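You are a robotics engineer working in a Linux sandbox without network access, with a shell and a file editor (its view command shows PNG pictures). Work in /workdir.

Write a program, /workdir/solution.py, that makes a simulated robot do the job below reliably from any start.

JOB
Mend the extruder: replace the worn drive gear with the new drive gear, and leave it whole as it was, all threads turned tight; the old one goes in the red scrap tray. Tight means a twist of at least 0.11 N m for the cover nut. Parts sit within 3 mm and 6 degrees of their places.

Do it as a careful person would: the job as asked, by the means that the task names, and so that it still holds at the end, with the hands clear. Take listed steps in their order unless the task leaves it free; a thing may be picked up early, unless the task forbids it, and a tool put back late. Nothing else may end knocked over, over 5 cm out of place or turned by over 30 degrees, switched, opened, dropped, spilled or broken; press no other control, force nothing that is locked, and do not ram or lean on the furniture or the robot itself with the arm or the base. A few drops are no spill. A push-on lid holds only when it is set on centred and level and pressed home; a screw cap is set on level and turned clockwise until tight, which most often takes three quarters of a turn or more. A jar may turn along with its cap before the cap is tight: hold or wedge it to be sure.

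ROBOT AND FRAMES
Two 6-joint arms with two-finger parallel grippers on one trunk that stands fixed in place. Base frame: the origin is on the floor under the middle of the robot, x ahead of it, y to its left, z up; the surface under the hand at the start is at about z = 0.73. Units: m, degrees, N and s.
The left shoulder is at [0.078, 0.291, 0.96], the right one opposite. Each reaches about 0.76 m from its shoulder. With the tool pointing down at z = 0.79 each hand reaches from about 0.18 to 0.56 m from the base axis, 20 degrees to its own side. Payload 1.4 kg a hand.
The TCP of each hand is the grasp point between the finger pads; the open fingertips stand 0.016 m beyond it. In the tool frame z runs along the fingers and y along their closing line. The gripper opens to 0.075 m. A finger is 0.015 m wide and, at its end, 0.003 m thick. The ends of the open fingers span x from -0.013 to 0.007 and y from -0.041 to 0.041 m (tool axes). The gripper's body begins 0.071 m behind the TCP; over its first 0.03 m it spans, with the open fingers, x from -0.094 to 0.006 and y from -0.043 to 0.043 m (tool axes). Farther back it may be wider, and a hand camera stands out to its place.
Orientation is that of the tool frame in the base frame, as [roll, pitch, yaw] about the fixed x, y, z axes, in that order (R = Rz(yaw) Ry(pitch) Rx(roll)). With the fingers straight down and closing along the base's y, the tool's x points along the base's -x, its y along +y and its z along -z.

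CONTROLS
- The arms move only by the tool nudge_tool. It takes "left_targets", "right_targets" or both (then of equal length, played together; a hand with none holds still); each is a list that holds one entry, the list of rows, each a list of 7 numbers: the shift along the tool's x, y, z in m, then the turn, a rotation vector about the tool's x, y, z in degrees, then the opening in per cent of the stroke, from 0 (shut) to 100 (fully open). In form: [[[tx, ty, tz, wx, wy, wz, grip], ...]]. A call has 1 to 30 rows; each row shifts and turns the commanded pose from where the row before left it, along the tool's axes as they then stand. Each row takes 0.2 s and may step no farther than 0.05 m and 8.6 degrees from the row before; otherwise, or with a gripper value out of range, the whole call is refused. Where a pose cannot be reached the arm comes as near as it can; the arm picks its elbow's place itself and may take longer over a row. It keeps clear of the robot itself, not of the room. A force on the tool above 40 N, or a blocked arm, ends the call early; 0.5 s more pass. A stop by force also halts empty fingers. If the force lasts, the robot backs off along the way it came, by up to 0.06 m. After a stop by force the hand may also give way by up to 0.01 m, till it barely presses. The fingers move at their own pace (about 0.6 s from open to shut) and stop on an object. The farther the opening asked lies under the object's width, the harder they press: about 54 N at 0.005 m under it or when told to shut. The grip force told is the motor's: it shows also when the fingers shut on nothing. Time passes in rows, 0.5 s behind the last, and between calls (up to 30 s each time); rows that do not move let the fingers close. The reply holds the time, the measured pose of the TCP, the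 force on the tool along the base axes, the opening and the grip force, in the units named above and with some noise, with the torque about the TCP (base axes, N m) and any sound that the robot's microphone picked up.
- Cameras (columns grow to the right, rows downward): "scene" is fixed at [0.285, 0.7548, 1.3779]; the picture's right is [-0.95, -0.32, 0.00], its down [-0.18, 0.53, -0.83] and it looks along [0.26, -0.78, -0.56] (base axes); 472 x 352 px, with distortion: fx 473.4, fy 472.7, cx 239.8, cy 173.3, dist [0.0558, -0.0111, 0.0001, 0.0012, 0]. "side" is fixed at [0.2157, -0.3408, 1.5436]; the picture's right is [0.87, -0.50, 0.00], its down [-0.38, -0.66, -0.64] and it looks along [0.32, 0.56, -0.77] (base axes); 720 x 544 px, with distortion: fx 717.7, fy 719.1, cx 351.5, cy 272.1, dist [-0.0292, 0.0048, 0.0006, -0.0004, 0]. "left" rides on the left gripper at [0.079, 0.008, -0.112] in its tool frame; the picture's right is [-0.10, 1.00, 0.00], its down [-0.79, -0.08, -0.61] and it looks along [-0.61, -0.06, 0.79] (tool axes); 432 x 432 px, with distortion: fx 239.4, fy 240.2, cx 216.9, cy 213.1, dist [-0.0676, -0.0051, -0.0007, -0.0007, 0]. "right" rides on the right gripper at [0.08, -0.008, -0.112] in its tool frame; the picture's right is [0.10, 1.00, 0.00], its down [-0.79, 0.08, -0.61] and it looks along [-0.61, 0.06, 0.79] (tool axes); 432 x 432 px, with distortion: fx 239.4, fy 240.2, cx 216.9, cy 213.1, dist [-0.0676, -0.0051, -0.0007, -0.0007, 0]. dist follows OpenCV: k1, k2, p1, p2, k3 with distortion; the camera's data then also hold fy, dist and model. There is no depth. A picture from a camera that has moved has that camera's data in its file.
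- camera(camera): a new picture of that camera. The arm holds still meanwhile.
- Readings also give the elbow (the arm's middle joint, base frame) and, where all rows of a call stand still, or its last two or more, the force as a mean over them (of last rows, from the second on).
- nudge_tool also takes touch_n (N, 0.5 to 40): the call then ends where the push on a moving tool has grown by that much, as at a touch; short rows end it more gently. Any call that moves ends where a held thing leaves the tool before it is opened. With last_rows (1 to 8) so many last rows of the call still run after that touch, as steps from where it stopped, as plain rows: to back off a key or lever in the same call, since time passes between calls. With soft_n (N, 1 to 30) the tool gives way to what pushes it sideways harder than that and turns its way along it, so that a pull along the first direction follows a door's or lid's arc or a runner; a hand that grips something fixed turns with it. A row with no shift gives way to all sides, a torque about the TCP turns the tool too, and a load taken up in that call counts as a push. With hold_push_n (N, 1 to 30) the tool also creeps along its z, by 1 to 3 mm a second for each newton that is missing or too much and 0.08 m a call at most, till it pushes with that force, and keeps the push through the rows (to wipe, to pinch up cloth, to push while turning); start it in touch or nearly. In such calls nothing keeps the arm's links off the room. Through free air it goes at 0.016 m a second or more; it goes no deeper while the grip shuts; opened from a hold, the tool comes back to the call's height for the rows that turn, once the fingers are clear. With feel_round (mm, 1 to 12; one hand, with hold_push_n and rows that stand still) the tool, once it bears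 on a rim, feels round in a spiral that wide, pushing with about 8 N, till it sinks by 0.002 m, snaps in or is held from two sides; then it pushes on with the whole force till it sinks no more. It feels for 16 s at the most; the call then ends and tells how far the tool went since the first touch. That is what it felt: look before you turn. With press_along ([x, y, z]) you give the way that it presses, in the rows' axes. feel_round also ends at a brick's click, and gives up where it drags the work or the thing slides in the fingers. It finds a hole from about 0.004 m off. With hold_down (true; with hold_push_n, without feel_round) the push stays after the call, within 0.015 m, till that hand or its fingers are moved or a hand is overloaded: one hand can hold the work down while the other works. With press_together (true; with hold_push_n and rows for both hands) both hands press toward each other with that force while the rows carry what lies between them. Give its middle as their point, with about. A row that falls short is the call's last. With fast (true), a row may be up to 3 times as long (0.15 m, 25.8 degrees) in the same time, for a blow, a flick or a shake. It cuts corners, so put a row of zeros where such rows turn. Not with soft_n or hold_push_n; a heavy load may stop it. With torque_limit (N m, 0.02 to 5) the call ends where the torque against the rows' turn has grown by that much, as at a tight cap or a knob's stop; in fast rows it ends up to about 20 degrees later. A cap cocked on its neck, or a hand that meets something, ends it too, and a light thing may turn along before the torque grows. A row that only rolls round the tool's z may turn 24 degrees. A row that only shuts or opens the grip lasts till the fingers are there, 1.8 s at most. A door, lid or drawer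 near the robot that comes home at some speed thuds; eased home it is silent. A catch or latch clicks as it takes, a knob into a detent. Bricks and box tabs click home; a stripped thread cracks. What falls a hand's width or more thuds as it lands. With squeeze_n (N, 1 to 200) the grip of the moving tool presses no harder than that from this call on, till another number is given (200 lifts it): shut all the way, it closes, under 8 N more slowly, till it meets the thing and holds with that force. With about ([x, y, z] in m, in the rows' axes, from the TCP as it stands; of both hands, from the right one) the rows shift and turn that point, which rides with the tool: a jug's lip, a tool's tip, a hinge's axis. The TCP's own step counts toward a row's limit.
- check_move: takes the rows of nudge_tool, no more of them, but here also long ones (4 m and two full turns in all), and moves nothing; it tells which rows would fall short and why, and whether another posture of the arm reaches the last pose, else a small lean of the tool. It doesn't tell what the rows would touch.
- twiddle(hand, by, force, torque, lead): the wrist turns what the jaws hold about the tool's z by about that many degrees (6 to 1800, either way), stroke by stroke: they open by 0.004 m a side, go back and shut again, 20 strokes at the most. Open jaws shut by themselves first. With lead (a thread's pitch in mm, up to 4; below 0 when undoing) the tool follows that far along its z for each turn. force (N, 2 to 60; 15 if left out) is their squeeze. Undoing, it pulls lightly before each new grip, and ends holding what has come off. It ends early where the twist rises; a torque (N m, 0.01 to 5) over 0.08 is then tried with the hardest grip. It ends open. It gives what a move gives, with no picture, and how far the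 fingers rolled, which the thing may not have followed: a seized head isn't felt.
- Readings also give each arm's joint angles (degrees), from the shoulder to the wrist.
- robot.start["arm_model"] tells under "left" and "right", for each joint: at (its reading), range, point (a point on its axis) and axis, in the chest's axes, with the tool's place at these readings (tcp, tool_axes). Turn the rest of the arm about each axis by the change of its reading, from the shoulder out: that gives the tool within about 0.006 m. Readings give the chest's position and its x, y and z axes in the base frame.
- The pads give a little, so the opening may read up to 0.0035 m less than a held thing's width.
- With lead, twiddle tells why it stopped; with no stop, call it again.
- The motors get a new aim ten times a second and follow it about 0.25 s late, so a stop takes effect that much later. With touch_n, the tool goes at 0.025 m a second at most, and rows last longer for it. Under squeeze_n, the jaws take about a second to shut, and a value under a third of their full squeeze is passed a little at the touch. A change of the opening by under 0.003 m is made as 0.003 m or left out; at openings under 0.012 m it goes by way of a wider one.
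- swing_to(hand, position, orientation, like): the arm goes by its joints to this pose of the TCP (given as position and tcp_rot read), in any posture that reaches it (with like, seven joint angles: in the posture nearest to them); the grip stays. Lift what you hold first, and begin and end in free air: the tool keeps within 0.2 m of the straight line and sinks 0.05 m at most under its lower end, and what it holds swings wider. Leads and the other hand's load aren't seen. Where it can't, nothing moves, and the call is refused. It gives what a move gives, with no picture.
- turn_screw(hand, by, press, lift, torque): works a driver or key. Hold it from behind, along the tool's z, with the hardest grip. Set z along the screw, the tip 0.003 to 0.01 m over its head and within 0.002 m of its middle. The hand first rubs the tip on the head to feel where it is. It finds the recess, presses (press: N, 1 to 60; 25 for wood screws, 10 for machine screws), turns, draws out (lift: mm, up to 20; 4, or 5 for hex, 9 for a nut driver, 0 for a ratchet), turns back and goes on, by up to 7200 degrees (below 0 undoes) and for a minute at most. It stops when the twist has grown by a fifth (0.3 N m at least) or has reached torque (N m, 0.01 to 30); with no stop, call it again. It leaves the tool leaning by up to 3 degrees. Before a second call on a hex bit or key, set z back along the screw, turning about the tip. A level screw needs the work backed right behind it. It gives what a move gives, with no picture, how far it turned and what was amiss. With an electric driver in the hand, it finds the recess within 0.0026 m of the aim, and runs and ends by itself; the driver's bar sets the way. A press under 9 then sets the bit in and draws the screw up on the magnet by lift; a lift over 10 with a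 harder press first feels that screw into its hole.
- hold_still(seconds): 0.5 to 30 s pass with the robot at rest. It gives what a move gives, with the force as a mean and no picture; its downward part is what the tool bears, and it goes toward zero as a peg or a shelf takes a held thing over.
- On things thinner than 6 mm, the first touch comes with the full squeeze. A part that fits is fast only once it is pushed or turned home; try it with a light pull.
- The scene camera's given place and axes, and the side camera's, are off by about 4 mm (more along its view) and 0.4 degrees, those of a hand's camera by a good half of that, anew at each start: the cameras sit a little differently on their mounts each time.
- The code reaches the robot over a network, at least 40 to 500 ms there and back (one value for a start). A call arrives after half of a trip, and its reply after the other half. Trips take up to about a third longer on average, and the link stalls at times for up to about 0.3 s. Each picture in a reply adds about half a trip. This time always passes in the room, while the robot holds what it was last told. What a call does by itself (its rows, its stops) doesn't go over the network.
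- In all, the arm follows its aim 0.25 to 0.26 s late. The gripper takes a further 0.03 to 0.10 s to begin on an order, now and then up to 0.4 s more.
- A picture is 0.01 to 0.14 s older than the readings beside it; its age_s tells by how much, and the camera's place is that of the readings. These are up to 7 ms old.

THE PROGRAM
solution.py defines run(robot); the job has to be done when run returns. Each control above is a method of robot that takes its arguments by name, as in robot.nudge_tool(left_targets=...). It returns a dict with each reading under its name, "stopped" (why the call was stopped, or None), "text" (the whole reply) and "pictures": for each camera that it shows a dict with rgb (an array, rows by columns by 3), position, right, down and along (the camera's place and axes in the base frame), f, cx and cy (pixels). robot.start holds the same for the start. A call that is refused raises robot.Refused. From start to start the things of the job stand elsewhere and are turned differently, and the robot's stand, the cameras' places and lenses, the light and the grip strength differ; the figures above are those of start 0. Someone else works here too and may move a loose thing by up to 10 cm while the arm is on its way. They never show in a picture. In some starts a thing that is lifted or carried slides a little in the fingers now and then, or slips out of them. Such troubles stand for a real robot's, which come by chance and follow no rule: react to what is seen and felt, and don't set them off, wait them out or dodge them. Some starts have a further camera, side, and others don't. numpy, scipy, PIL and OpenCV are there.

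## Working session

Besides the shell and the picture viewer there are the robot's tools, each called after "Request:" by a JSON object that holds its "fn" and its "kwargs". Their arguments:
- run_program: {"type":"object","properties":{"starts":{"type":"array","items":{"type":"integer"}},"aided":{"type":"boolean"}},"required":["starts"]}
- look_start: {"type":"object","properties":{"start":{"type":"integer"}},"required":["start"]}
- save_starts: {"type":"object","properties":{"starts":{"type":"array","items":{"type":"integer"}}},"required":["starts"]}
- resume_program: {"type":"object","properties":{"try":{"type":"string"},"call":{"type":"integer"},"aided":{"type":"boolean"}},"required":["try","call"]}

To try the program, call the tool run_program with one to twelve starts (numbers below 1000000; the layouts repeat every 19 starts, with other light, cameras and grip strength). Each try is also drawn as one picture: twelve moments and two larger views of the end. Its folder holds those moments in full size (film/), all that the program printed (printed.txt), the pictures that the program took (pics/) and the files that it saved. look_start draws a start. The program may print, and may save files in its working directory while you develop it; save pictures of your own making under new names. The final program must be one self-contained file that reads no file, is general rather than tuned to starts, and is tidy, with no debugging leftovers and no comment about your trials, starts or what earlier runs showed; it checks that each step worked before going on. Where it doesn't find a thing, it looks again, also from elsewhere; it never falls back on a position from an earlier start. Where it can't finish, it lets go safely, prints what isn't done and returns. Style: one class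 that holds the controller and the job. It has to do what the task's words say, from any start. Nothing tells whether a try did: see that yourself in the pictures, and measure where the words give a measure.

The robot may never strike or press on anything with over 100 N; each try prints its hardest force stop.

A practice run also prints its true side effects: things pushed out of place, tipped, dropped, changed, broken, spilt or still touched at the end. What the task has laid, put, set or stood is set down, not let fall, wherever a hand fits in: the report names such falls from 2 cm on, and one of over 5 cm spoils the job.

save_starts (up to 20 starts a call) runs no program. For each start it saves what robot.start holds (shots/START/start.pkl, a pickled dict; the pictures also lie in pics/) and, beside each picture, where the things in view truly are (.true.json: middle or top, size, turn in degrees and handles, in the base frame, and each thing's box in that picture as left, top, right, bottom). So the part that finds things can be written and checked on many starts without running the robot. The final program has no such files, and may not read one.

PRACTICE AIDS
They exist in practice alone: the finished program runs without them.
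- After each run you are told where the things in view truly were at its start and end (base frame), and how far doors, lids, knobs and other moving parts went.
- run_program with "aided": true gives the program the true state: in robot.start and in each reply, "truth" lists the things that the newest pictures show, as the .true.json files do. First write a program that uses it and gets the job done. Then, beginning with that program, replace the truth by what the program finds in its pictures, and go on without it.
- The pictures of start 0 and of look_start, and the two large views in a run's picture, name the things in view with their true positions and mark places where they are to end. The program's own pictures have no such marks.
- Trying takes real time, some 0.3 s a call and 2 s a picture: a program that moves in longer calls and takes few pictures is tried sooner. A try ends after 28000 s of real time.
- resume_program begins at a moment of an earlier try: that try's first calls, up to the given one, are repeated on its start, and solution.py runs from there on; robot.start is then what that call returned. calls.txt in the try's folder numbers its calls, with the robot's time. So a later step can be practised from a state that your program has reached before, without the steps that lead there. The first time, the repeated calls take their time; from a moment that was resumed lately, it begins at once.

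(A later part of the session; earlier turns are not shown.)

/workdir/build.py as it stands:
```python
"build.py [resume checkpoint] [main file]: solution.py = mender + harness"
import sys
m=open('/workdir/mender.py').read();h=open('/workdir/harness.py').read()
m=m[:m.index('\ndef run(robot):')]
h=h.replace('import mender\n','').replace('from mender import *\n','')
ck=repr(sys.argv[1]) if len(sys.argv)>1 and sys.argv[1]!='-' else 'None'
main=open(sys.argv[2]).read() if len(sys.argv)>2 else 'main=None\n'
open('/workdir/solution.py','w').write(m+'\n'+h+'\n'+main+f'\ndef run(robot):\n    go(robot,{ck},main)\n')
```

```bash
cd /workdir && ls && wc -l mender.py harness.py build.py && sed -n 1,420p mender.py
```

```text
__pycache__
build.py
core.py
dev.py
devj.py
ed.py
edit1.py
harness.py
kin.py
lg.py
m1.py
mender.py
mender_v1.py
mont.py
off.py
pics
runs
shots
show.py
solution.py
start0
t1.py
t10.py
t11.py
t12.py
t13.py
t14.py
t15.py
t16.py
t2.py
t3.py
t4.py
t5.py
t6.py
t7.py
t8.py
t9.py
tail.py
tr.sh
u1.py
u2.py
u3.py
u4.py
u5.py
u6.py
u7.py
u8.py
vis.py
 1338 mender.py
  109 harness.py
    8 build.py
 1455 total
"""Replaces the extruder's worn drive gear, with the left arm and the camera on its hand.

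Poses are 4 x 4 matrices, lengths millimetres. The extruder's own frame lies on the motor shaft, at the
cover's underside, with y along the cover. A part's own frame lies in the middle of its underside.
"""
from itertools import chain
from types import SimpleNamespace

import cv2
import numpy as np
from scipy.optimize import least_squares
from scipy.spatial import ConvexHull
from scipy.spatial.transform import Rotation


def frame(rotation=np.eye(3), place=(0, 0, 0)):
    pose = np.eye(4)
    pose[:3, :3], pose[:3, 3] = rotation, place
    return pose


def shift(x, y, z):
    return frame(place=(x, y, z))


def up(z):
    return shift(0, 0, z)


def turn(vector):
    return Rotation.from_rotvec(vector).as_matrix()


def unturn(rotation):
    return Rotation.from_matrix(rotation).as_rotvec()


def spin(degrees, axis=2):
    return frame(turn(np.eye(3)[axis] * np.radians(degrees)))


def inv(pose):
    return frame(pose[:3, :3].T, -pose[:3, :3].T @ pose[:3, 3])


def carry(pose, points):
    return np.asarray(points) @ pose[:3, :3].T + pose[:3, 3]


def square(matrix):
    """The rotation nearest to a rounded one."""
    u, _, v = np.linalg.svd(matrix)
    return u @ v


def bump(pose, step):
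    return pose @ frame(turn(step[3:]), step[:3])


def gap(a, b):
    """The shift and the rotation vector that lead from pose b to pose a."""
    return np.r_[a[:3, 3] - b[:3, 3], unturn(a[:3, :3] @ b[:3, :3].T)]


def bridge(pose, step):
    """The pose that lies such a gap away."""
    return frame(turn(step[3:]) @ pose[:3, :3], pose[:3, 3] + step[:3])


def yaw_of(pose):
    """The heading of a part, or of the hand: the y axis of either is level."""
    return np.degrees(np.arctan2(-pose[0, 1], pose[1, 1]))


def tilt_of(pose):
    return np.degrees(np.arccos(np.clip(pose[2, 2], -1, 1)))


def level(pose):
    return frame(place=pose[:3, 3]) @ spin(yaw_of(pose))


def hand(yaw, lean=20):
    """The tool with its fingertips under a grasp point, leaning back. At 20 degrees the fingers' wedge points down."""
    back = 15.5 * np.sin(np.radians(lean)) - 2 * np.cos(np.radians(lean))
    return spin(yaw) @ shift(-back, 0, 0) @ spin(-lean, 1) @ frame(np.diag([-1.0, 1, -1]))


def box(middle, size):
    return 'box', np.array(middle, float), np.array(size) / 2


def drum(x, y, foot, top, radius, kind='drum'):
    return kind, np.array([x, y, (foot + top) / 2]), np.array([radius, radius, (top - foot) / 2])


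# The extruder and what it stands on.
BODY = [box((0, 0, -20), (46.8, 88.5, 6)), drum(0, 0, -17, 21, 2.5)] + [
    shape for y in (-35, 35) for shape in (drum(0, y, -17, 0, 6.95), drum(0, y, 0, 13.6, 2.5))]
FILAMENT_PATH = [drum(0, -16.5, -11, -5.1, 6.7)] + [
    shape for k in (-1, 1) for shape in (box((k * 19.9, -13.6, -10), (8, 10, 14)), box((k * 28.3, -13.6, -9), (8.8, 5.4, 5.4)))]
GEAR = [drum(0, 0, 0, 16, 7.5), drum(0, 0, 15.99, 16, 2.8), drum(0, 0, 0, 0.01, 2.8)]
COVER = [box((0, 0, 4), (44, 90, 8))]
NUT = [drum(0, 0, 0, 14, 11.5, 'ribbed')]
WHEEL = [drum(0, 0, 0, 13, 15.2, 'ribbed')]
MOTOR = box((0, 0, -42), (60, 60, 38))
BULK = box((0, 0, -17), (68, 92, 88))
BOARD = box((10, 0, -65.5), (240, 560, 9))
BOARD_Z, TABLE_Z, TRAVEL_Z = -61, -70, 72
TABLE_IN_BASE = 730
THREAD_LENGTH, THREAD_TURN, TIGHT = 4.5, 2100, 0.3

# Hue from and to, saturation from and to.
COLOURS = {'blue': (200, 245, 0.4, 1), 'orange': (14, 42, 0.56, 1), 'brass': (33, 62, 0.56, 1), 'red': (-14, 11, 0.5, 1),
           'steel': (0, 360, 0, 0.3)}

# The arm and its hand.
JOINTS = [0, 1, 3, 4, 5, 6]
DITHER = np.radians([0.42, 1.0, -1.0, 0.85, 0.5, 0.7])
STIFFNESS = np.array([75, 75, 75, 14, 10, 10]) * 1e3
FINGER_EDGES = [[(7, 2.44, 15), (7, 7.42, -12.84), (7, 22.94, -50)],
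                [(-4.45, 0.09, 14), (-16.72, 0.05, 0), (-40.6, 1.76, -26)],
                [(7, 1, 13.9), (7, 2.2, 13.9)]]
FINGER_SECTIONS = [[(7, 0, 15), (7, 2.6, 15), (-3, 0, 16), (-3, 2.6, 16)],
                   [(7, 0, -13), (7, 7.5, -13), (-29, 0, -13), (-29, 7.5, -13)],
                   [(7, 0, -62), (7, 27, -56), (-75, 0, -62), (-75, 24, -62)]]
PALM = box((-44, 0, -110), (102, 130, 102))
CAMERA = box((80, 8, -118), (44, 44, 44))


class ExtruderRepair:
    """Moves the soft arm by what the hand camera sees. A lost part raises LookupError, a dead end RuntimeError."""

    def __init__(self, robot):
        self.robot = robot
        self.last = start = robot.start
        chest = frame(square(np.array(start['chest axes']).T), np.array(start['chest position']) * 1e3)
        model = start['arm_model']['left']
        axes = np.array(model['axis'])[JOINTS] @ chest[:3, :3].T
        self.arm = SimpleNamespace(
            zero=np.radians(model['at'])[JOINTS], limits=np.radians(model['range'])[JOINTS].T,
            points=carry(chest, np.array(model['point'])[JOINTS] * 1e3), axes=axes / np.linalg.norm(axes, axis=1)[:, None],
            tool=chest @ frame(square(np.array(model['tool_axes']).T), np.array(model['tcp']) * 1e3))
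        self.aim = {side: self.read(side) for side in ('left', 'right')}
        self.opening = 75.0
        self.offsets = np.zeros(6)  # true joint angles less the read ones
        self.fingers = np.eye(4)  # the true TCP in the frame of the modelled one
        self.rest = np.zeros(6)  # the gap that these two left at the last look
        self.doubt = 0.5  # how far the next resting pose may correct the aim, which a stop leaves unsure
        self.given_mount = inv(self.read()) @ self.camera_pose(start['pictures']['left'])
        self.mount = self.find_mount(start['pictures']['left'])
        self.fixed_cameras = [name for name in ('scene', 'side') if name in start['pictures']]
        self.extruder = self.tray = self.holding = None
        self.path_shapes = []

        def part(name, shapes, width, colour, hold, seat, pin, yaws=(), place='seat'):
            """hold: the TCP over its underside. pin: the top of its pin. yaws: the hand's at its seat.

            place is one of seat, hand, loose, tray and lost; rise is its height over the seat while on its pin.
            """
            return SimpleNamespace(name=name, shapes=shapes, width=width, colour=colour, hold=hold, seat=seat, yaws=yaws,
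                                   entry=pin - seat[2, 3], place=place, rise=0.0, pose=None, held=None, trust=0,
                                   grounded=False, sized=False, spot=None, quality=0)

        self.wheel = part('feed wheel', WHEEL, 30, 'blue', 19.5, up(12), 21.5, (-55, 55, -125, 125))
        self.nuts = [part(f'cover nut {k + 1}', NUT, 23, 'steel', 20, shift(0, y, 8), 14.5) for k, y in enumerate((35, -35))]
        self.cover = part('cover', COVER, 44, 'orange', 17.8, up(0), 21.5, (-90, 90))
        self.worn = part('worn gear', GEAR, 15, 'steel', 25.5, up(-17), 21.5, (-90, 90))
        self.gear = part('new gear', GEAR, 15, 'brass', 25.5, up(-17), 21.5, (-90, 90), 'lost')
        self.parts = [self.gear, self.worn, self.cover, *self.nuts, self.wheel]
        self.steps = ([('survey', None)] + [('take_off', p) for p in (self.wheel, *self.nuts, self.cover)]
                      + [('scrap', self.worn)] + [('put_on', p) for p in (self.gear, self.cover, *self.nuts, self.wheel)])

    # ------------------------------------------------------------------ kinematics

    def read(self, side='left'):
        rotation = Rotation.from_euler('xyz', self.last[side + '_tcp_rot'], degrees=True).as_matrix()
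        return frame(rotation, np.array(self.last[side + '_position']) * 1e3)

    def forward(self, angles):
        """The tool's pose and Jacobian."""
        pose, points, axes = np.eye(4), [], []
        for point, axis, rotation in zip(self.arm.points, self.arm.axes, turn(self.arm.axes * (angles - self.arm.zero)[:, None])):
            points.append(carry(pose, point))
            axes.append(pose[:3, :3] @ axis)
            pose = pose @ frame(rotation, point - rotation @ point)
        pose = pose @ self.arm.tool
        return pose, np.vstack([np.cross(axes, pose[:3, 3] - points).T, np.transpose(axes)])

    def fk(self, angles):
        return self.forward(angles)[0]

    def ik(self, pose):
        way = pose[:2, 3] - self.arm.points[0, :2]
        angles = np.radians([-self.heading(way), 40, 70, 50, 90, 0])
        scale = np.array([1e-3] * 3 + [1] * 3)
        for _ in range(40):
            now, jacobian = self.forward(angles)
            error, jacobian = gap(pose, now) * scale, jacobian * scale[:, None]
            if np.abs(error).max() < 1e-6:
                break
            step = np.linalg.solve(jacobian.T @ jacobian + 1e-5 * np.eye(6), jacobian.T @ error)
            angles = angles + step * min(1, 0.4 / np.abs(step).max())
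        return angles

    @staticmethod
    def heading(way):
        return np.degrees(np.arctan2(way[1], way[0]))

    def reaches(self, pose, spare=22):
        """Whether the arm gets there, with the elbow bent by spare degrees at least."""
        pose = pose @ inv(self.fingers)
        angles = self.ik(pose)
        low, high = self.arm.limits + self.offsets + np.radians([[4], [-4]])
        return (np.abs(gap(pose, self.fk(angles))).max() < 0.01 and angles[2] > np.radians(spare)
                and (angles > low).all() and (angles < high).all())

    def tool(self, angles=None):
        """Where the tool truly is, now or at these read joint angles."""
        angles = self.ik(self.read()) if angles is None else angles
        return bridge(self.fk(angles + self.offsets) @ self.fingers, self.rest)

    # ------------------------------------------------------------------ moving

    def order(self, pose, push=0.0, dither=0.0):
        """The command that brings the tool to pose and has it push straight down there with so many newtons."""
        angles = self.ik(bridge(pose, -self.rest) @ inv(self.fingers))
        yielding = -push * self.forward(angles)[1][2] / STIFFNESS
        return self.fk(angles - self.offsets + yielding + DITHER * dither)

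    def send(self, commands, side='left', **options):
        """Plays commanded poses, a row each; a number is a row that sets the opening. False where it was stopped."""
        for first in range(0, len(commands), 30):
            rows, aim = [], self.aim[side]
            for command in commands[first:first + 30]:
                if np.isscalar(command):
                    self.opening, command = float(np.clip(command, 0, 75)), aim
                step = inv(aim) @ command
                slide, twist = step[:3, 3].round(1), np.degrees(unturn(step[:3, :3])).round(2)
                aim = aim @ frame(turn(np.radians(twist)), slide)
                rows.append([*map(float, (slide / 1e3).round(4)), *map(float, twist), self.opening / 0.75])
            fast = any(np.linalg.norm(row[:3]) > 0.0499 or np.linalg.norm(row[3:6]) > 8.55 for row in rows)
            self.last = self.robot.nudge_tool(**{side + '_targets': [rows]}, **options, **({'fast': True} if fast else {}))
            stopped = self.last['stopped'] or 'out of reach' in self.last['text']
            self.aim[side], self.doubt = (self.read(side), 1.0) if stopped else (aim, self.doubt)
            if self.holding and ('left the tool' in self.last['text'] or not self.grips(self.holding)):
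                self.lose(self.holding, self.tool() @ self.holding.held)
            if stopped:
                return False
        return True

    def lose(self, part, pose):
        part.place, part.pose, part.grounded, self.holding = 'lost', pose, False, None
        raise LookupError(f'the {part.name} is not where it should be')

    def grips(self, part):
        return -4 < self.last['left_width'] * 1e3 - part.width < 2

    def line(self, a, b, step=25.0):
        """Poses from a to b, step apart."""
        way = gap(b, a)
        count = int(np.ceil(max(np.linalg.norm(way[:3]) / step, np.degrees(np.linalg.norm(way[3:])) / 7.5, 1)))
        return [bridge(a, way * t) for t in np.linspace(0, 1, count + 1)[1:]]

    def shaken(self, pose, push=0.0, rows=10, size=1.0):
        """A fading dither about the pose, which leaves no joint stuck to one side."""
        return [self.order(pose, push, size * (1 - k / rows) * (-1) ** k) for k in range(rows + 1)]

    def settle(self, pose, before=()):
        """Goes to a pose in free air."""
        commands = list(before) or self.line(self.aim['left'], self.order(pose), 12)
        if self.send(commands + self.shaken(pose)):
            self.aim['left'] = bridge(self.aim['left'], self.doubt * gap(self.read(), self.aim['left']))
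            self.doubt = max(0.15, self.doubt / (1 + self.doubt))

    def glide(self, pose, step=2.0, push=0.0):
        """Creeps along a straight line, under dither so that the tool gives way to what guides it."""
        path = self.line(self.tool(), pose, step)
        commands = [self.order(p, push * (k + 1) / len(path), 0.7 * (-1) ** (len(path) - k)) for k, p in enumerate(path)]
        self.send(commands + self.shaken(pose, push, 6, 0.7))

    def travel(self, pose, opening=None, exactly=True):
        """Rises over everything, crosses, and comes down on pose."""
        start = self.tool()
        if np.hypot(*gap(pose, start)[:2]) < 12 and np.linalg.norm(gap(pose, start)[3:]) < 0.15:
            height = max(start[2, 3], pose[2, 3])
        else:
            self.rest = np.zeros(6)
            start = self.tool()
            height = (TABLE_IN_BASE - TABLE_Z if self.extruder is None else self.extruder[2, 3]) + TRAVEL_Z
        a, b = (up(max(height - p[2, 3], 0)) @ p for p in (start, pose))
        first, final = self.ik(a), self.ik(b)
        count = int(np.ceil(max(np.linalg.norm(gap(a, b)[:3]) / 35, np.degrees(np.abs(final - first)).max() / 12, 1)))
        across = [frame(self.fk(first + (final - first) * t)[:3, :3], a[:3, 3] + (b - a)[:3, 3] * t)
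                  for t in np.linspace(0, 1, count + 1)[1:]]
        commands = self.line(self.aim['left'], self.order(start), 30)[:-1]
        commands += [self.order(p) for p in self.line(start, a, 18) + [a] + across + [b]]
        commands += [] if opening is None else [opening]
        commands += [self.order(p) for p in self.line(b, pose, 15)]
        self.settle(pose, commands) if exactly else self.send(commands)

    def park_right_arm(self):
        rest = shift(270, -360, 960) @ hand(0, 0)
        self.send(self.line(self.aim['right'], rest, 40), 'right')

    # ------------------------------------------------------------------ outlines in pictures

    @staticmethod
    def camera_pose(picture):
        return frame(square(np.array([picture['right'], picture['down'], picture['along']]).T), np.array(picture['position']) * 1e3)

    @staticmethod
    def project(picture, points):
        k1, k2, p1, p2, k3 = picture.get('dist', np.zeros(5))
        depth = np.maximum(points[..., 2], 0.1)
        x, y = points[..., 0] / depth, points[..., 1] / depth
        r = np.minimum(x * x + y * y, 2.5)
        d = 1 + r * (k1 + r * (k2 + r * k3))
        return np.stack([picture['f'] * (x * d + 2 * p1 * x * y + p2 * (r + 2 * x * x)) + picture['cx'],
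                         picture.get('fy', picture['f']) * (y * d + p1 * (r + 2 * y * y) + 2 * p2 * x * y) + picture['cy']], -1)

    @staticmethod
    def rays(picture, pixels):
        lens = np.array([[picture['f'], 0, picture['cx']], [0, picture.get('fy', picture['f']), picture['cy']], [0, 0, 1]])
        flat = cv2.undistortPoints(np.asarray(pixels, float).reshape(-1, 1, 2), lens, np.array(picture.get('dist', np.zeros(5)), float))
        return np.c_[flat.reshape(-1, 2), np.ones(len(flat))]

    def on_plane(self, picture, pixels, height):
        """Where the pixels' rays meet a level plane."""
        eye = picture['eye']
        rays = self.rays(picture, pixels) @ eye[:3, :3].T
        return eye[:3, 3] + rays * ((height - eye[2, 3]) / np.minimum(rays[:, 2], -0.05))[:, None]

    @staticmethod
    def outline(shape, eye, step):
        """Points on the edges that a shape shows to the eye, and the edges' directions there."""
        kind, middle, half = shape
        if kind == 'edge':
            way = half - middle
            count = max(3, int(np.linalg.norm(way) / step))
            return middle + way * np.linspace(0.08, 0.92, count)[:, None], np.tile(way / np.linalg.norm(way), (count, 1))
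        eye, points, ways = eye - middle, [], []

        def straight(base, axis, trim):
            along = np.linspace(-1, 1, max(2, int(2 * half[axis] / step))) * max(half[axis] - trim, half[axis] * 0.3)
            points.append(base + np.outer(along, np.eye(3)[axis]))
            ways.append(np.tile(np.eye(3)[axis], (len(along), 1)))

        if kind == 'box':
            for a in range(3):
                for signs in ((1, 1), (1, -1), (-1, 1), (-1, -1)):
                    corner = np.insert(np.array(signs, float), a, 0)
                    if (eye * corner > half).any():
                        straight(corner * half, a, 1.8)
        else:
            count = 72 if kind == 'ribbed' else max(12, int(2 * np.pi * half[0] / step))
            angle = (np.arange(count) + 0.5) * 2 * np.pi / count
            out = np.c_[np.cos(angle), np.sin(angle), 0 * angle]
            depth = 0.052 * half[0] * (kind == 'ribbed')
            radius = half[0] - depth * (1.45 - np.cos(12 * angle))
            along = np.cross([0, 0, 1], out) * radius[:, None] - out * (8 * depth * np.sin(12 * angle))[:, None]
            for k in (-1, 1):
                seen = (out @ eye > half[0] + 0.3 * np.hypot(*eye[:2]) * (depth > 0)) | (eye[2] * k > half[2])
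                points.append((out * radius[:, None] + [0, 0, k * half[2]])[seen])
                ways.append((along / np.linalg.norm(along, axis=1)[:, None])[seen])
                side = np.arctan2(eye[1], eye[0]) + k * np.arccos(min(1, half[0] / np.hypot(*eye[:2])))
                out_side = np.array([np.cos(side), np.sin(side), 0])
                straight(out_side * (out @ out_side * radius).max() if depth else out_side * half[0], 2, 1)
        return np.vstack(points) + middle, np.vstack(ways)

    @staticmethod
    def hides(shape, eye, points, grow):
        """Which points lie behind a shape, seen from the eye."""
        kind, middle, half = shape
        if kind == 'edge':
            return np.zeros(len(points), bool)
        ways = np.where(np.abs(points - eye) < 1e-9, 1e-9, points - eye)
        if kind == 'hull':
            slope = ways @ middle.T
            cross = (grow - middle @ eye - half) / np.where(np.abs(slope) < 1e-9, 1e-9, slope)
            enter, leave = np.where(slope < 0, cross, -9).max(1), np.where(slope >= 0, cross, 9).min(1)
        else:
            eye, half = eye - middle, half + grow
            near, far = np.sort([(-half - eye) / ways, (half - eye) / ways], axis=0)
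            enter, leave = near.max(1), far.min(1)
            if kind != 'box':
                a, b = (ways[:, :2] ** 2).sum(1), ways[:, :2] @ eye[:2]
                root = b * b - a * (eye[:2] @ eye[:2] - half[0] ** 2)
                enter = np.maximum((-b - np.sqrt(np.abs(root))) / a, near[:, 2])
                leave = np.where(root > 0, np.minimum((-b + np.sqrt(np.abs(root))) / a, far[:, 2]), -1)
        return (enter < leave) & (leave > 0) & (enter < 0.999 - 2.5 * grow / np.linalg.norm(ways, axis=1))

    @staticmethod
    def finger_corners(width):
        return [(np.array(a + b) + [0, width / 2, 0]) * [1, k, 1] for k in (-1, 1) for a, b in zip(FINGER_SECTIONS, FINGER_SECTIONS[1:])]

    def hidden(self, things, points, grow=1.0):
        """Which points lie behind any of the things: pairs of a pose and shapes, all in the camera's frame."""
        behind = np.zeros(len(points), bool)
        for pose, shapes in things:
            for shape in shapes:
                behind |= self.hides(shape, inv(pose)[:3, 3], carry(inv(pose), points), grow)
        return behind

    def visible_edges(self, pose, shapes, things, step):
        eye = inv(pose)[:3, 3]
        outlines = [self.outline(shape, eye, step) for shape in shapes]
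        points, ways = (np.vstack(x) for x in zip(*outlines))
        owner = np.repeat(np.arange(len(shapes)), [len(o[0]) for o in outlines])
        seen = ~self.hidden(things, carry(pose, points))
        for k, shape in enumerate(shapes):
            seen &= ~(self.hides(shape, eye, points, 0.5) & (owner != k))
        return points[seen], ways[seen]

    def edges_in_picture(self, picture, pose, points, ways):
        """The points' pixels, the unit normals of their edges, and which of them lie in the picture."""
        points = carry(pose, points)
        pixels = self.project(picture, points)
        along = self.project(picture, points + ways @ pose[:3, :3].T * 0.1) - pixels
        normals = along[:, ::-1] * [1, -1] / (np.linalg.norm(along, axis=1)[:, None] + 1e-12)
```

```bash
cd /workdir && sed -n 420,800p mender.py
```

```text
        normals = along[:, ::-1] * [1, -1] / (np.linalg.norm(along, axis=1)[:, None] + 1e-12)
        inside = (pixels > 3).all(1) & (pixels < np.array(picture['rgb'].shape[1::-1]) - 4).all(1)
        return pixels, normals, inside & (points[:, 2] > 20) & ((points[:, :2] ** 2).sum(1) < 2.4 * points[:, 2] ** 2)

    @staticmethod
    def nearest_edges(picture, pixels, normals, reach):
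        """The picture's edge across each pixel and its weight. Its exact place is found in linear light."""
        steps = np.arange(-reach - 1.5, reach + 1.51, 0.5)
        image, profiles = picture['rgb'].astype(np.float32), []
        for aside in (-1, 0, 1):
            grid = (pixels[:, None] + normals[:, None] * steps[:, None] + normals[:, None, ::-1] * [-aside, aside]).astype(np.float32)
            profiles.append(cv2.remap(image, grid[..., 0], grid[..., 1], cv2.INTER_CUBIC, borderMode=cv2.BORDER_REPLICATE))
        profile, askew = np.mean(profiles, 0), np.linalg.norm(profiles[2] - profiles[0], axis=2)[:, 2:-2]
        steps, rows = steps[2:-2], np.arange(len(pixels))
        slope = np.linalg.norm(profile[:, 4:] - profile[:, :-4], axis=2)
        peak = (slope[:, 1:-1] >= slope[:, :-2]) & (slope[:, 1:-1] > slope[:, 2:])
        score = peak * np.minimum(slope[:, 1:-1], 60) * np.exp(-(steps[1:-1] / reach) ** 2)
        best = score.argmax(1) + 1
        weight = np.minimum(slope[rows, best], 60) / 60 * (peak.any(1) & (slope[rows, best] > np.maximum(10, 1.1 * askew[rows, best])))
        slope = np.linalg.norm(profile[:, 4:] ** 2 - profile[:, :-4] ** 2, axis=2)
        best = np.clip(best + np.argmax([slope[rows, best + k] for k in (-1, 0, 1)], 0) - 1, 1, len(steps) - 2)
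        a, b, c = (slope[rows, best + k] for k in (-1, 0, 1))
        across = steps[best] + np.clip(0.25 * (a - c) / np.minimum(a - 2 * b + c, -1e-6), -0.4, 0.4)
        return pixels + normals * across[:, None], weight

    def slide_to_match(self, picture, pose, shapes, things, reach):
        """Shifts a pose across the view by up to reach pixels, to where its outline meets most edges."""
        if 'edges' not in picture:
            image = cv2.GaussianBlur(picture['rgb'].astype(np.float32), (0, 0), 0.8)
            dx, dy = cv2.Sobel(image, cv2.CV_32F, 1, 0) / 4, cv2.Sobel(image, cv2.CV_32F, 0, 1) / 4
            slopes = [np.linalg.norm(dx * np.cos(a) + dy * np.sin(a), axis=2) for a in np.arange(8) * np.pi / 8]
            picture['edges'] = [cv2.GaussianBlur(np.clip(slopes[k] - slopes[k - 4], 0, 40), (0, 0), 1.0) for k in range(8)]
        points, ways = self.visible_edges(pose, shapes, things, 2)
        pixels, normals, inside = self.edges_in_picture(picture, pose, points, ways)
        if not inside.any():
            return pose
        maps = [np.pad(edges, reach, constant_values=8) for edges in picture['edges']]
        kinds = np.round(np.arctan2(normals[inside, 1], normals[inside, 0]) * 8 / np.pi).astype(int) % 8
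        score = sum(maps[k][y:y + 2 * reach + 1, x:x + 2 * reach + 1] for (x, y), k in zip(pixels[inside].round().astype(int), kinds))
        best = np.array(np.unravel_index(score.argmax(), score.shape))[::-1] - reach
        middle = carry(pose, points[inside]).mean(0)
        ray = self.rays(picture, self.project(picture, middle) + best)[0]
        return frame(place=ray * np.linalg.norm(middle) / np.linalg.norm(ray) - middle) @ pose

    def fit(self, picture, pose, shapes, things, freedom, expected=None, reaches=(4, 3, 2, 2, 2), step=1.5):
        """Fits a pose in the camera's frame to the picture's edges. Returns it, and the share of its outline that fits.

        freedom is how far it is likely to lie from the expected pose: mm along its axes, then degrees about them.
        """
        expected = pose if expected is None else expected
        offset = inv(expected) @ pose
        state = np.r_[offset[:3, 3], unturn(offset[:3, :3])]
        stiffness = 1 / np.r_[freedom[:3], np.radians(freedom[3:])] ** 2
        for reach in reaches:
            points, ways = self.visible_edges(pose, shapes, things, step)
            if len(points) < 6:
                return pose, 0.0
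            pixels, normals, inside = self.edges_in_picture(picture, pose, points, ways)
            found, weight = self.nearest_edges(picture, pixels, normals, reach)
            weight, scale = weight * inside, max(0.5, reach * 0.3)

            def misses(x):
                return ((self.project(picture, carry(bump(expected, x), points)) - found) * normals).sum(1)

            for _ in range(3):
                miss = misses(state)
                jacobian = np.array([misses(state + d) - miss for d in np.eye(6) * 1e-5]).T * 1e5
                robust = weight / (1 + (miss / scale) ** 2) ** 2 / scale ** 2
                state = state - np.linalg.solve(jacobian.T @ (jacobian * robust[:, None]) + np.diag(stiffness),
                                                jacobian.T @ (robust * miss) + stiffness * state)
            pose = bump(expected, state)
        return pose, ((np.abs(misses(state)) < 0.8) & (weight > 0)).sum() / max(inside.sum(), 20)

    def fit_part(self, picture, pose, part, things, freedom, expected=None):
        """Like fit; a ribbed part is tried with its ribs turned in several ways."""
        expected = pose if expected is None else expected
        best = self.fit(picture, pose, part.shapes, things, freedom, expected, (3, 2, 2, 2), 1.0)
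        if part.shapes[0][0] == 'ribbed':
            for phase in (7.5, 15, -7.5):
                other = self.fit(picture, pose @ spin(phase), part.shapes, things, freedom, expected, (3, 2, 2, 2), 1.0)
                best = max(best, other, key=lambda result: result[1])
        return best

    def find_mount(self, picture):
        """Where the camera truly sits on the hand, from the outline of the fingers."""
        width = self.last['left_width'] * 1e3
        lines = [(np.array(corners) + [0, width / 2, 0]) * [1, k, 1] for k in (-1, 1) for corners in FINGER_EDGES]
        shapes = [('edge', a, b) for corners in lines for a, b in zip(corners, corners[1:])]
        starts = [self.slide_to_match(picture, up(z) @ inv(self.given_mount), shapes, [], 12) for z in (-4, 0, 4)]
        fits = [self.fit(picture, pose, shapes, [], (10, 10, 10, 0.12, 0.12, 0.12), None, (5, 3, 2, 2), 2) for pose in starts]
        return inv(max(fits, key=lambda result: result[1])[0])

    def snap(self, picture=None):
        """A picture of the hand camera, with its true pose (eye) and what of the hand and its load is in the way."""
        picture = picture or self.robot.camera(camera='left')['pictures']['left']
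        picture['joints'] = self.ik(self.camera_pose(picture) @ inv(self.given_mount))
        picture['eye'] = self.tool(picture['joints']) @ self.mount
        hulls = [ConvexHull(corners).equations for corners in self.finger_corners(self.last['left_width'] * 1e3)]
        picture['hand'] = [(inv(self.mount), [('hull', h[:, :3], h[:, 3]) for h in hulls] + [PALM])]
        picture['load'] = []
        if self.holding:
            self.follow_load(picture, self.holding)
            picture['load'] = [(inv(self.mount) @ self.holding.held, self.holding.shapes[:1])]
        return picture

    def snap_fixed(self, name, picture=None):
        picture = picture or self.robot.camera(camera=name)['pictures'][name]
        picture.update(eye=self.camera_pose(picture), hand=[], load=[])
        return picture

    def overviews(self, point):
        """Pictures of the table round a point: from the hand, at one place after another, then from the fixed cameras."""
        for aside in ((0, 0), (-60, -130), (-60, 130), (-150, 0)):
            way = point[:2] + aside - self.arm.points[0, :2]
            for back in range(0, 241, 40):
                lean = np.degrees(np.arctan2(back + 85, 270)) - 16
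                pose = shift(*(point[:2] + aside), TABLE_IN_BASE + 170) @ spin(self.heading(way)) @ shift(-back, 0, 0) @ hand(0, lean)
                if self.reaches(pose, 30):
                    self.travel(pose, None if self.holding else 75, False)
                    yield self.snap()
                    break
        for name in self.fixed_cameras:
            yield self.snap_fixed(name)

    def follow_load(self, picture, part):
        """Refines where the part sits in the fingers. Along the view one picture tells little, so that is averaged."""
        old = inv(self.mount) @ part.held
        play = (2, 2, 1) if part is self.cover else (0.1, 0.1, 20)
        new, part.quality = self.fit_part(picture, old, part, picture['hand'], (3, 3, 3, *play))
        if part.quality < 0.62:
            moved = self.slide_to_match(picture, old, part.shapes, picture['hand'], 16)
            moved, quality = self.fit_part(picture, moved, part, picture['hand'], (6, 6, 6, 6, 6, play[2]), old)
            if quality > part.quality + 0.1:
                new, part.quality = moved, quality
        if part.quality < 0.4:
            return
        before, after = carry(old, part.shapes[0][1]), carry(new, part.shapes[0][1])
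        ray = before / np.linalg.norm(before)
        along = ray * (ray @ (after - before))
        part.trust = 1 if np.linalg.norm(after - before - along) > 0.8 else part.trust + 1
        part.held = self.mount @ frame(place=-along * (1 - 1 / part.trust)) @ new

    def rescale(self, part, farther):
        """Learns how large the held part looks, given that it is so much farther from the camera than it seemed."""
        middle = part.shapes[0][1]
        ray = carry(part.held, middle) - self.mount[:3, 3]
        share = np.clip(farther, -4, 4) / np.linalg.norm(ray)
        part.shapes = [(kind, at + (at - middle) * share, half * (1 + share)) for kind, at, half in part.shapes]
        part.held = frame(place=ray * share) @ part.held

    # ------------------------------------------------------------------ finding things

    @staticmethod
    def colour_mask(picture, colour):
        if colour not in picture:
            image = cv2.GaussianBlur(picture['rgb'].astype(np.float32) / 255, (0, 0), 0.6)
            hue, saturation, value = cv2.split(cv2.cvtColor(image, cv2.COLOR_RGB2HSV))
            low, high, least, most = COLOURS[colour]
            picture[colour] = ((hue - low) % 360 < high - low) & (saturation >= least) & (saturation <= most) & (value > 0.12)
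        return picture[colour]

    def blobs(self, picture, colour, height):
        """Patches of a colour, laid on a level plane: their middle, their area as seen face on, and their pixels."""
        count, labels, stats, middles = cv2.connectedComponentsWithStats(self.colour_mask(picture, colour).astype(np.uint8))
        for k in range(1, count):
            if stats[k, 4] >= 4:
                middle = self.on_plane(picture, middles[k], height)[0]
                depth = carry(inv(picture['eye']), middle)
                area = stats[k, 4] * (depth[2] / picture['f']) ** 2 * depth[2] / np.linalg.norm(depth)
                yield middle, area, np.argwhere(labels == k)[:, ::-1]

    def in_reach(self, point):
        return np.hypot(*(point[:2] - self.arm.points[0, :2])) < 720 and 150 < point[0] < 650 and point[1] < 550

    def spot_extruder(self, picture):
        """Guesses of the extruder's pose, best first: a blue wheel in the middle of an orange bar."""
        height = TABLE_IN_BASE - TABLE_Z
        orange = self.colour_mask(picture, 'orange').astype(np.float32)
        grid = np.array([(x, y, 5) for x in range(-40, 41, 4) for y in range(-60, 61, 4)], float)
        bar, beside = (np.abs(grid[:, :2]) < (22, 45)).all(1), (np.abs(grid[:, :2]) > (26, 50)).any(1)
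        guesses = []
        for middle, area, _ in self.blobs(picture, 'blue', height + 19):
            if 350 < area < 1500 and self.in_reach(middle):
                poses = [shift(*middle[:2], height) @ spin(yaw) for yaw in range(-90, 90, 3)]
                pixels = self.project(picture, np.array([carry(inv(picture['eye']) @ pose, grid) for pose in poses])).astype(np.float32)
                seen = cv2.remap(orange, pixels[..., 0], pixels[..., 1], cv2.INTER_LINEAR)
                scores = seen[:, bar].mean(1) - seen[:, beside].mean(1)
                guesses.append((scores.max(), poses[scores.argmax()]))
        return [pose for score, pose in sorted(guesses, key=lambda guess: -guess[0]) if score > 0.1]

    def seated(self, pose, parts):
        """Those of the parts that sit on the extruder, as things in the way."""
        return [(pose @ part.seat @ up(part.rise), part.shapes[:1]) for part in parts if part.place == 'seat']

    def measure_extruder(self, picture, reach, freedom):
        """The extruder's pose in the camera's frame and the fit's quality. The cover has play, so the body counts."""
        expected = inv(picture['eye']) @ self.extruder
        things = picture['hand'] + picture['load']
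        body, on_top = BODY + self.path_shapes, [*self.nuts, self.wheel]
        if self.cover.place != 'seat':
            shapes = body + [drum(0, 0, -17, -1, 7.4) for part in (self.gear, self.worn) if part.place == 'seat']
            pose = self.slide_to_match(picture, expected, shapes, things, reach)
            return self.fit(picture, pose, shapes, things, freedom, expected)
        pose = self.slide_to_match(picture, expected, COVER + BODY[:1], things + self.seated(expected, on_top), reach)
        pose, quality = self.fit(picture, pose, COVER + BODY[:1], things + self.seated(pose, on_top), freedom, expected)
        if self.path_shapes:
            pose = self.fit(picture, pose, body, things + self.seated(pose, self.parts), (0.5, 0.5, 0.03, 0.03, 0.03, 0.5), None, (2.5, 2, 2), 1)[0]
        return pose, quality

    def look(self):
        """Takes a picture, and corrects the tool's pose by where it shows the extruder."""
        for reach, freedom in ((12, (2, 2, 2, 0.7, 0.7, 1)), (30, (10, 10, 10, 2, 2, 4))):
            picture = self.snap()
            pose, quality = self.measure_extruder(picture, reach, freedom)
            if quality > 0.4:
                picture['eye'] = self.extruder @ inv(pose)
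                self.rest = np.zeros(6)
                self.rest = gap(picture['eye'] @ inv(self.mount), self.tool(picture['joints']))
                return picture
        self.find_extruder()
        raise LookupError('the extruder was out of sight')

    def find_extruder(self):
        """Looks for the extruder again, from farther off."""
        for picture in self.overviews(self.extruder[:3, 3]):
            pose, quality = self.measure_extruder(picture, 100, (20, 20, 5, 1, 1, 8))
            if quality > 0.45:
                place = level(picture['eye'] @ pose)
                if np.hypot(*gap(place, self.extruder)[:2]) > 10:
                    self.extruder = up(self.extruder[2, 3] - place[2, 3]) @ place
                return
        raise RuntimeError('the extruder is not to be found')

    def align(self, target, tolerance):
        """Goes to target(), and looks and corrects till the tool is there."""
        for _ in range(3):
            self.settle(target())
            self.look()
            error = gap(self.tool(), target())
            if np.hypot(*error[:2]) < tolerance and abs(error[2]) < 2.5:
                return

    def over_extruder(self, point, margin=0):
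        return (np.abs(carry(inv(self.extruder), point)[:2]) < np.array([24, 45]) + margin).all()

    def over_tray(self, point):
        return self.tray is not None and (np.abs(carry(inv(self.tray.pose), point)[:2]) < self.tray.half).all()

    def floor_at(self, point):
        """The height of the board, or of the table beside it."""
        on_board = (np.abs(carry(inv(self.extruder), point) - BOARD[1]) < BOARD[2])[:2].all()
        return self.extruder[2, 3] + (BOARD_Z if on_board else TABLE_Z)

    def under(self, point):
        """Where a part would come to rest below a point."""
        if self.over_extruder(point):
            return np.r_[point[:2], self.extruder[2, 3] + (8 if self.cover.place == 'seat' else -17)]
        return np.r_[point[:2], self.floor_at(point) + 4 * self.over_tray(point)]

    def standing(self, but=None):
        """All that is known to stand on the table: pairs of a pose and shapes."""
        things = [(self.extruder, BODY + self.path_shapes + [MOTOR])] + self.seated(self.extruder, self.parts)
        things += [(self.tray.pose, self.tray.walls)] if self.tray else []
        return things + [(part.pose, part.shapes[:1]) for part in self.parts if part.place == 'loose' and part is not but]

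    def spot_tray(self, picture):
        """The tray as the picture shows it, or None."""
        floor = self.extruder[2, 3] + BOARD_Z
        patches = sorted((patch for patch in self.blobs(picture, 'red', floor + 11) if patch[1] > 200 and self.in_reach(patch[0])),
                         key=lambda patch: -patch[1])
        if not patches:
            return None
        pixels = np.vstack([pixels for middle, _, pixels in patches if np.linalg.norm(middle - patches[0][0]) < 90])
        hull = cv2.convexHull(pixels.astype(np.float32))
        rim, foot = (self.on_plane(picture, hull, floor + z)[:, :2].astype(np.float32) for z in (22, 0))
        area, outline = cv2.intersectConvexConvex(cv2.convexHull(rim), cv2.convexHull(foot))
        if not 4500 < area < 11000:
            return None
        middle, (length, width), yaw = cv2.minAreaRect(outline)
        walls = [wall for k in (-1, 1) for wall in (box((k * (length / 2 - 3), 0, 11), (6, width, 22)),
                                                   box((0, k * (width / 2 - 3), 11), (length, 6, 22)))]
        return SimpleNamespace(pose=shift(*middle, floor) @ spin(yaw), half=np.array([length, width]) / 2, walls=walls)

    def find_tray(self, pictures=()):
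        """Updates the tray's place. Returns the picture that shows it."""
        for picture in chain(pictures, self.overviews((self.tray.pose if self.tray else self.extruder)[:3, 3])):
            tray = self.spot_tray(picture)
            if tray:
                self.tray = tray
                return picture
        raise RuntimeError('the scrap tray is not to be found')

    def sees_scrap(self, picture):
        """Whether something dark, as large as a gear, lies amid the tray's red."""
        grid = np.array([(x, y, 14) for x in np.arange(-60, 61, 1.5) for y in np.arange(-60, 61, 1.5)])
        points = carry(inv(picture['eye']) @ self.tray.pose, grid)
        pixels = self.project(picture, points).astype(np.float32)
        dark = (~self.colour_mask(picture, 'red') & (picture['rgb'].max(2) < 150)).astype(np.float32)
        seen = cv2.remap(dark, pixels[None, :, 0], pixels[None, :, 1], cv2.INTER_NEAREST)[0] > 0
        inside = (np.abs(grid[:, :2]) < self.tray.half - 7).all(1) & ~self.hidden(picture['hand'], points, 2)
        return (seen & inside).sum() * 1.5 ** 2 > 70

    def spot_coloured(self, picture, part):
        """Points where patches of the part's colour lie about, the likeliest first."""
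        size, places = np.prod(2 * part.shapes[0][2][1:]) * (1.5 if part is not self.cover else 4), []
        for middle, area, pixels in self.blobs(picture, part.colour, self.extruder[2, 3] + BOARD_Z + 5):
            if 0.15 * size < area < 2.5 * size and self.in_reach(middle):
                top = self.on_plane(picture, pixels.mean(0), self.under(self.extruder[:3, 3])[2] + 7)[0]
                behind = self.hidden([(inv(picture['eye']) @ self.extruder, [BULK])], carry(inv(picture['eye']), middle)[None], 4)[0]
                place = top if self.over_extruder(top) else self.on_plane(picture, pixels.mean(0), self.floor_at(middle) + 7)[0]
                places.append((abs(np.log(area / size)) + 2 * behind, self.under(place)))
        return [point for _, point in sorted(places, key=lambda place: place[0])]

    def spot_steel(self, picture, part):
        """The same for a part that has no colour of its own: its outline is tried all over the table."""
        others = [pose[:3, 3] for pose, shapes in self.standing(part) if len(shapes) == 1]
        matches, places = [], []
        for point in (self.under(np.array([x, y, 0.0])) for x in range(165, 650, 30) for y in range(-285, 550, 30)):
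            seen = carry(inv(picture['eye']), point)
            if self.in_reach(point) and seen[2] < picture['f'] * 1.8 and (np.abs(seen[:2]) < 0.85 * seen[2]).all():
                matches.append(self.match(picture, part, shift(*point), int(18 * picture['f'] / seen[2]), 1))
        for pose, quality in sorted(matches, key=lambda match: -match[1]):
            if quality > 0.45 and all(np.hypot(*(pose[:3, 3] - other)[:2]) > 16 for other in others + places):
                places.append(self.under(pose[:3, 3]))
        return places

    def match(self, picture, part, guess, reach, lift):
        """Fits a thing that lies free, up to reach pixels from a guess; lift is how well its height is known."""
        eye, middle = picture['eye'], part.shapes[0][1]
        near = [(inv(eye) @ pose, shapes) for pose, shapes in self.standing(part) if np.hypot(*(pose - guess)[:2, 3]) < 160]
        things = picture['hand'] + picture['load'] + near
        pose = self.slide_to_match(picture, inv(eye) @ guess, part.shapes, things, reach)
        place = self.on_plane(picture, self.project(picture, carry(pose, middle)), carry(guess, middle)[2])[0]
        guess = frame(place=place - carry(guess, middle)) @ guess
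        axes, tilt = np.abs(guess[:3, :3].T), 4 if part is self.cover else 0.3
        freedom = np.r_[axes @ (10, 10, lift), (axes @ (tilt, tilt, 20))[:2], 20]
        pose, quality = self.fit_part(picture, inv(eye) @ guess, part, things, freedom)
        points, ways = self.visible_edges(pose, part.shapes, [], 2) 
        shown = self.edges_in_picture(picture, pose, points, ways)[2] & ~self.hidden(things, carry(pose, points))
        quality *= min(1, shown.mean() / 0.6) * self.colour_match(picture, part, pose, things)
        pose = eye @ pose
        return (pose if part.shapes[0][0] == 'box' else pose @ spin(-yaw_of(inv(guess) @ pose))), quality

    def face_pixels(self, picture, part, pose, share, things=()):
        """Pixels on a ring on that end of a part which faces the camera, and whether this is its top."""
        middle, half = part.shapes[0][1:]
        top = inv(pose)[2, 3] > middle[2]
        angles = np.arange(24) * np.pi / 12
        ring = carry(pose, middle + half * np.c_[share * np.cos(angles), share * np.sin(angles), np.full(24, 1 if top else -1)])
        pixels = self.project(picture, ring[~self.hidden(things, ring)]).round().astype(int)
        pixels = pixels[((pixels >= 0) & (pixels < picture['rgb'].shape[1::-1])).all(1)]
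        return (pixels[:, 1], pixels[:, 0]), top

    def colour_match(self, picture, part, pose, things):
        """How well a part's end shows its colour, from 0 to 1. Steel on its side mirrors the ground, and tells nothing."""
        if part.colour == 'steel' and abs((picture['eye'] @ pose)[2, 2]) < 0.5:
            return 0.88
        seen = self.colour_mask(picture, part.colour)[self.face_pixels(picture, part, pose, 0.6, things)[0]]
        return min(1, 2 * seen.sum() / max(len(seen), 6))

    def measure_loose(self, picture, part, guesses, reach, lift):
        """Updates the pose of a part that lies free, from the best of the guesses. False where none fits."""
        pose, part.quality = max((self.match(picture, part, guess, reach, lift) for guess in guesses), key=lambda match: match[1])
        if part.quality > 0.55:
            part.pose = pose
        return part.quality > 0.55

    def inspect(self, part, point):
        """Looks closely for a part near a point, and at how it lies. False where it isn't there."""
        views = (self.plan_grasp(point + (0, 0, part.hold + height), part.width + 18, part, room=8) for height in (28, 60, 100))
        view = next((view for view in views if view is not None), None)
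        if view is None:
            return False
        self.travel(view, part.width + 18, False)
        picture, (_, middle, half) = self.snap(), part.shapes[0]
        if part is self.cover:
            stances = [spin(yaw) for yaw in range(0, 180, 10)]
        else:
            stances = [np.eye(4)] + [up(half[0]) @ spin(yaw) @ spin(90, 1) @ up(-middle[2]) for yaw in range(0, 180, 15)]
        guesses = [shift(*point) @ stance for stance in stances]
        seat = self.extruder @ part.seat
```

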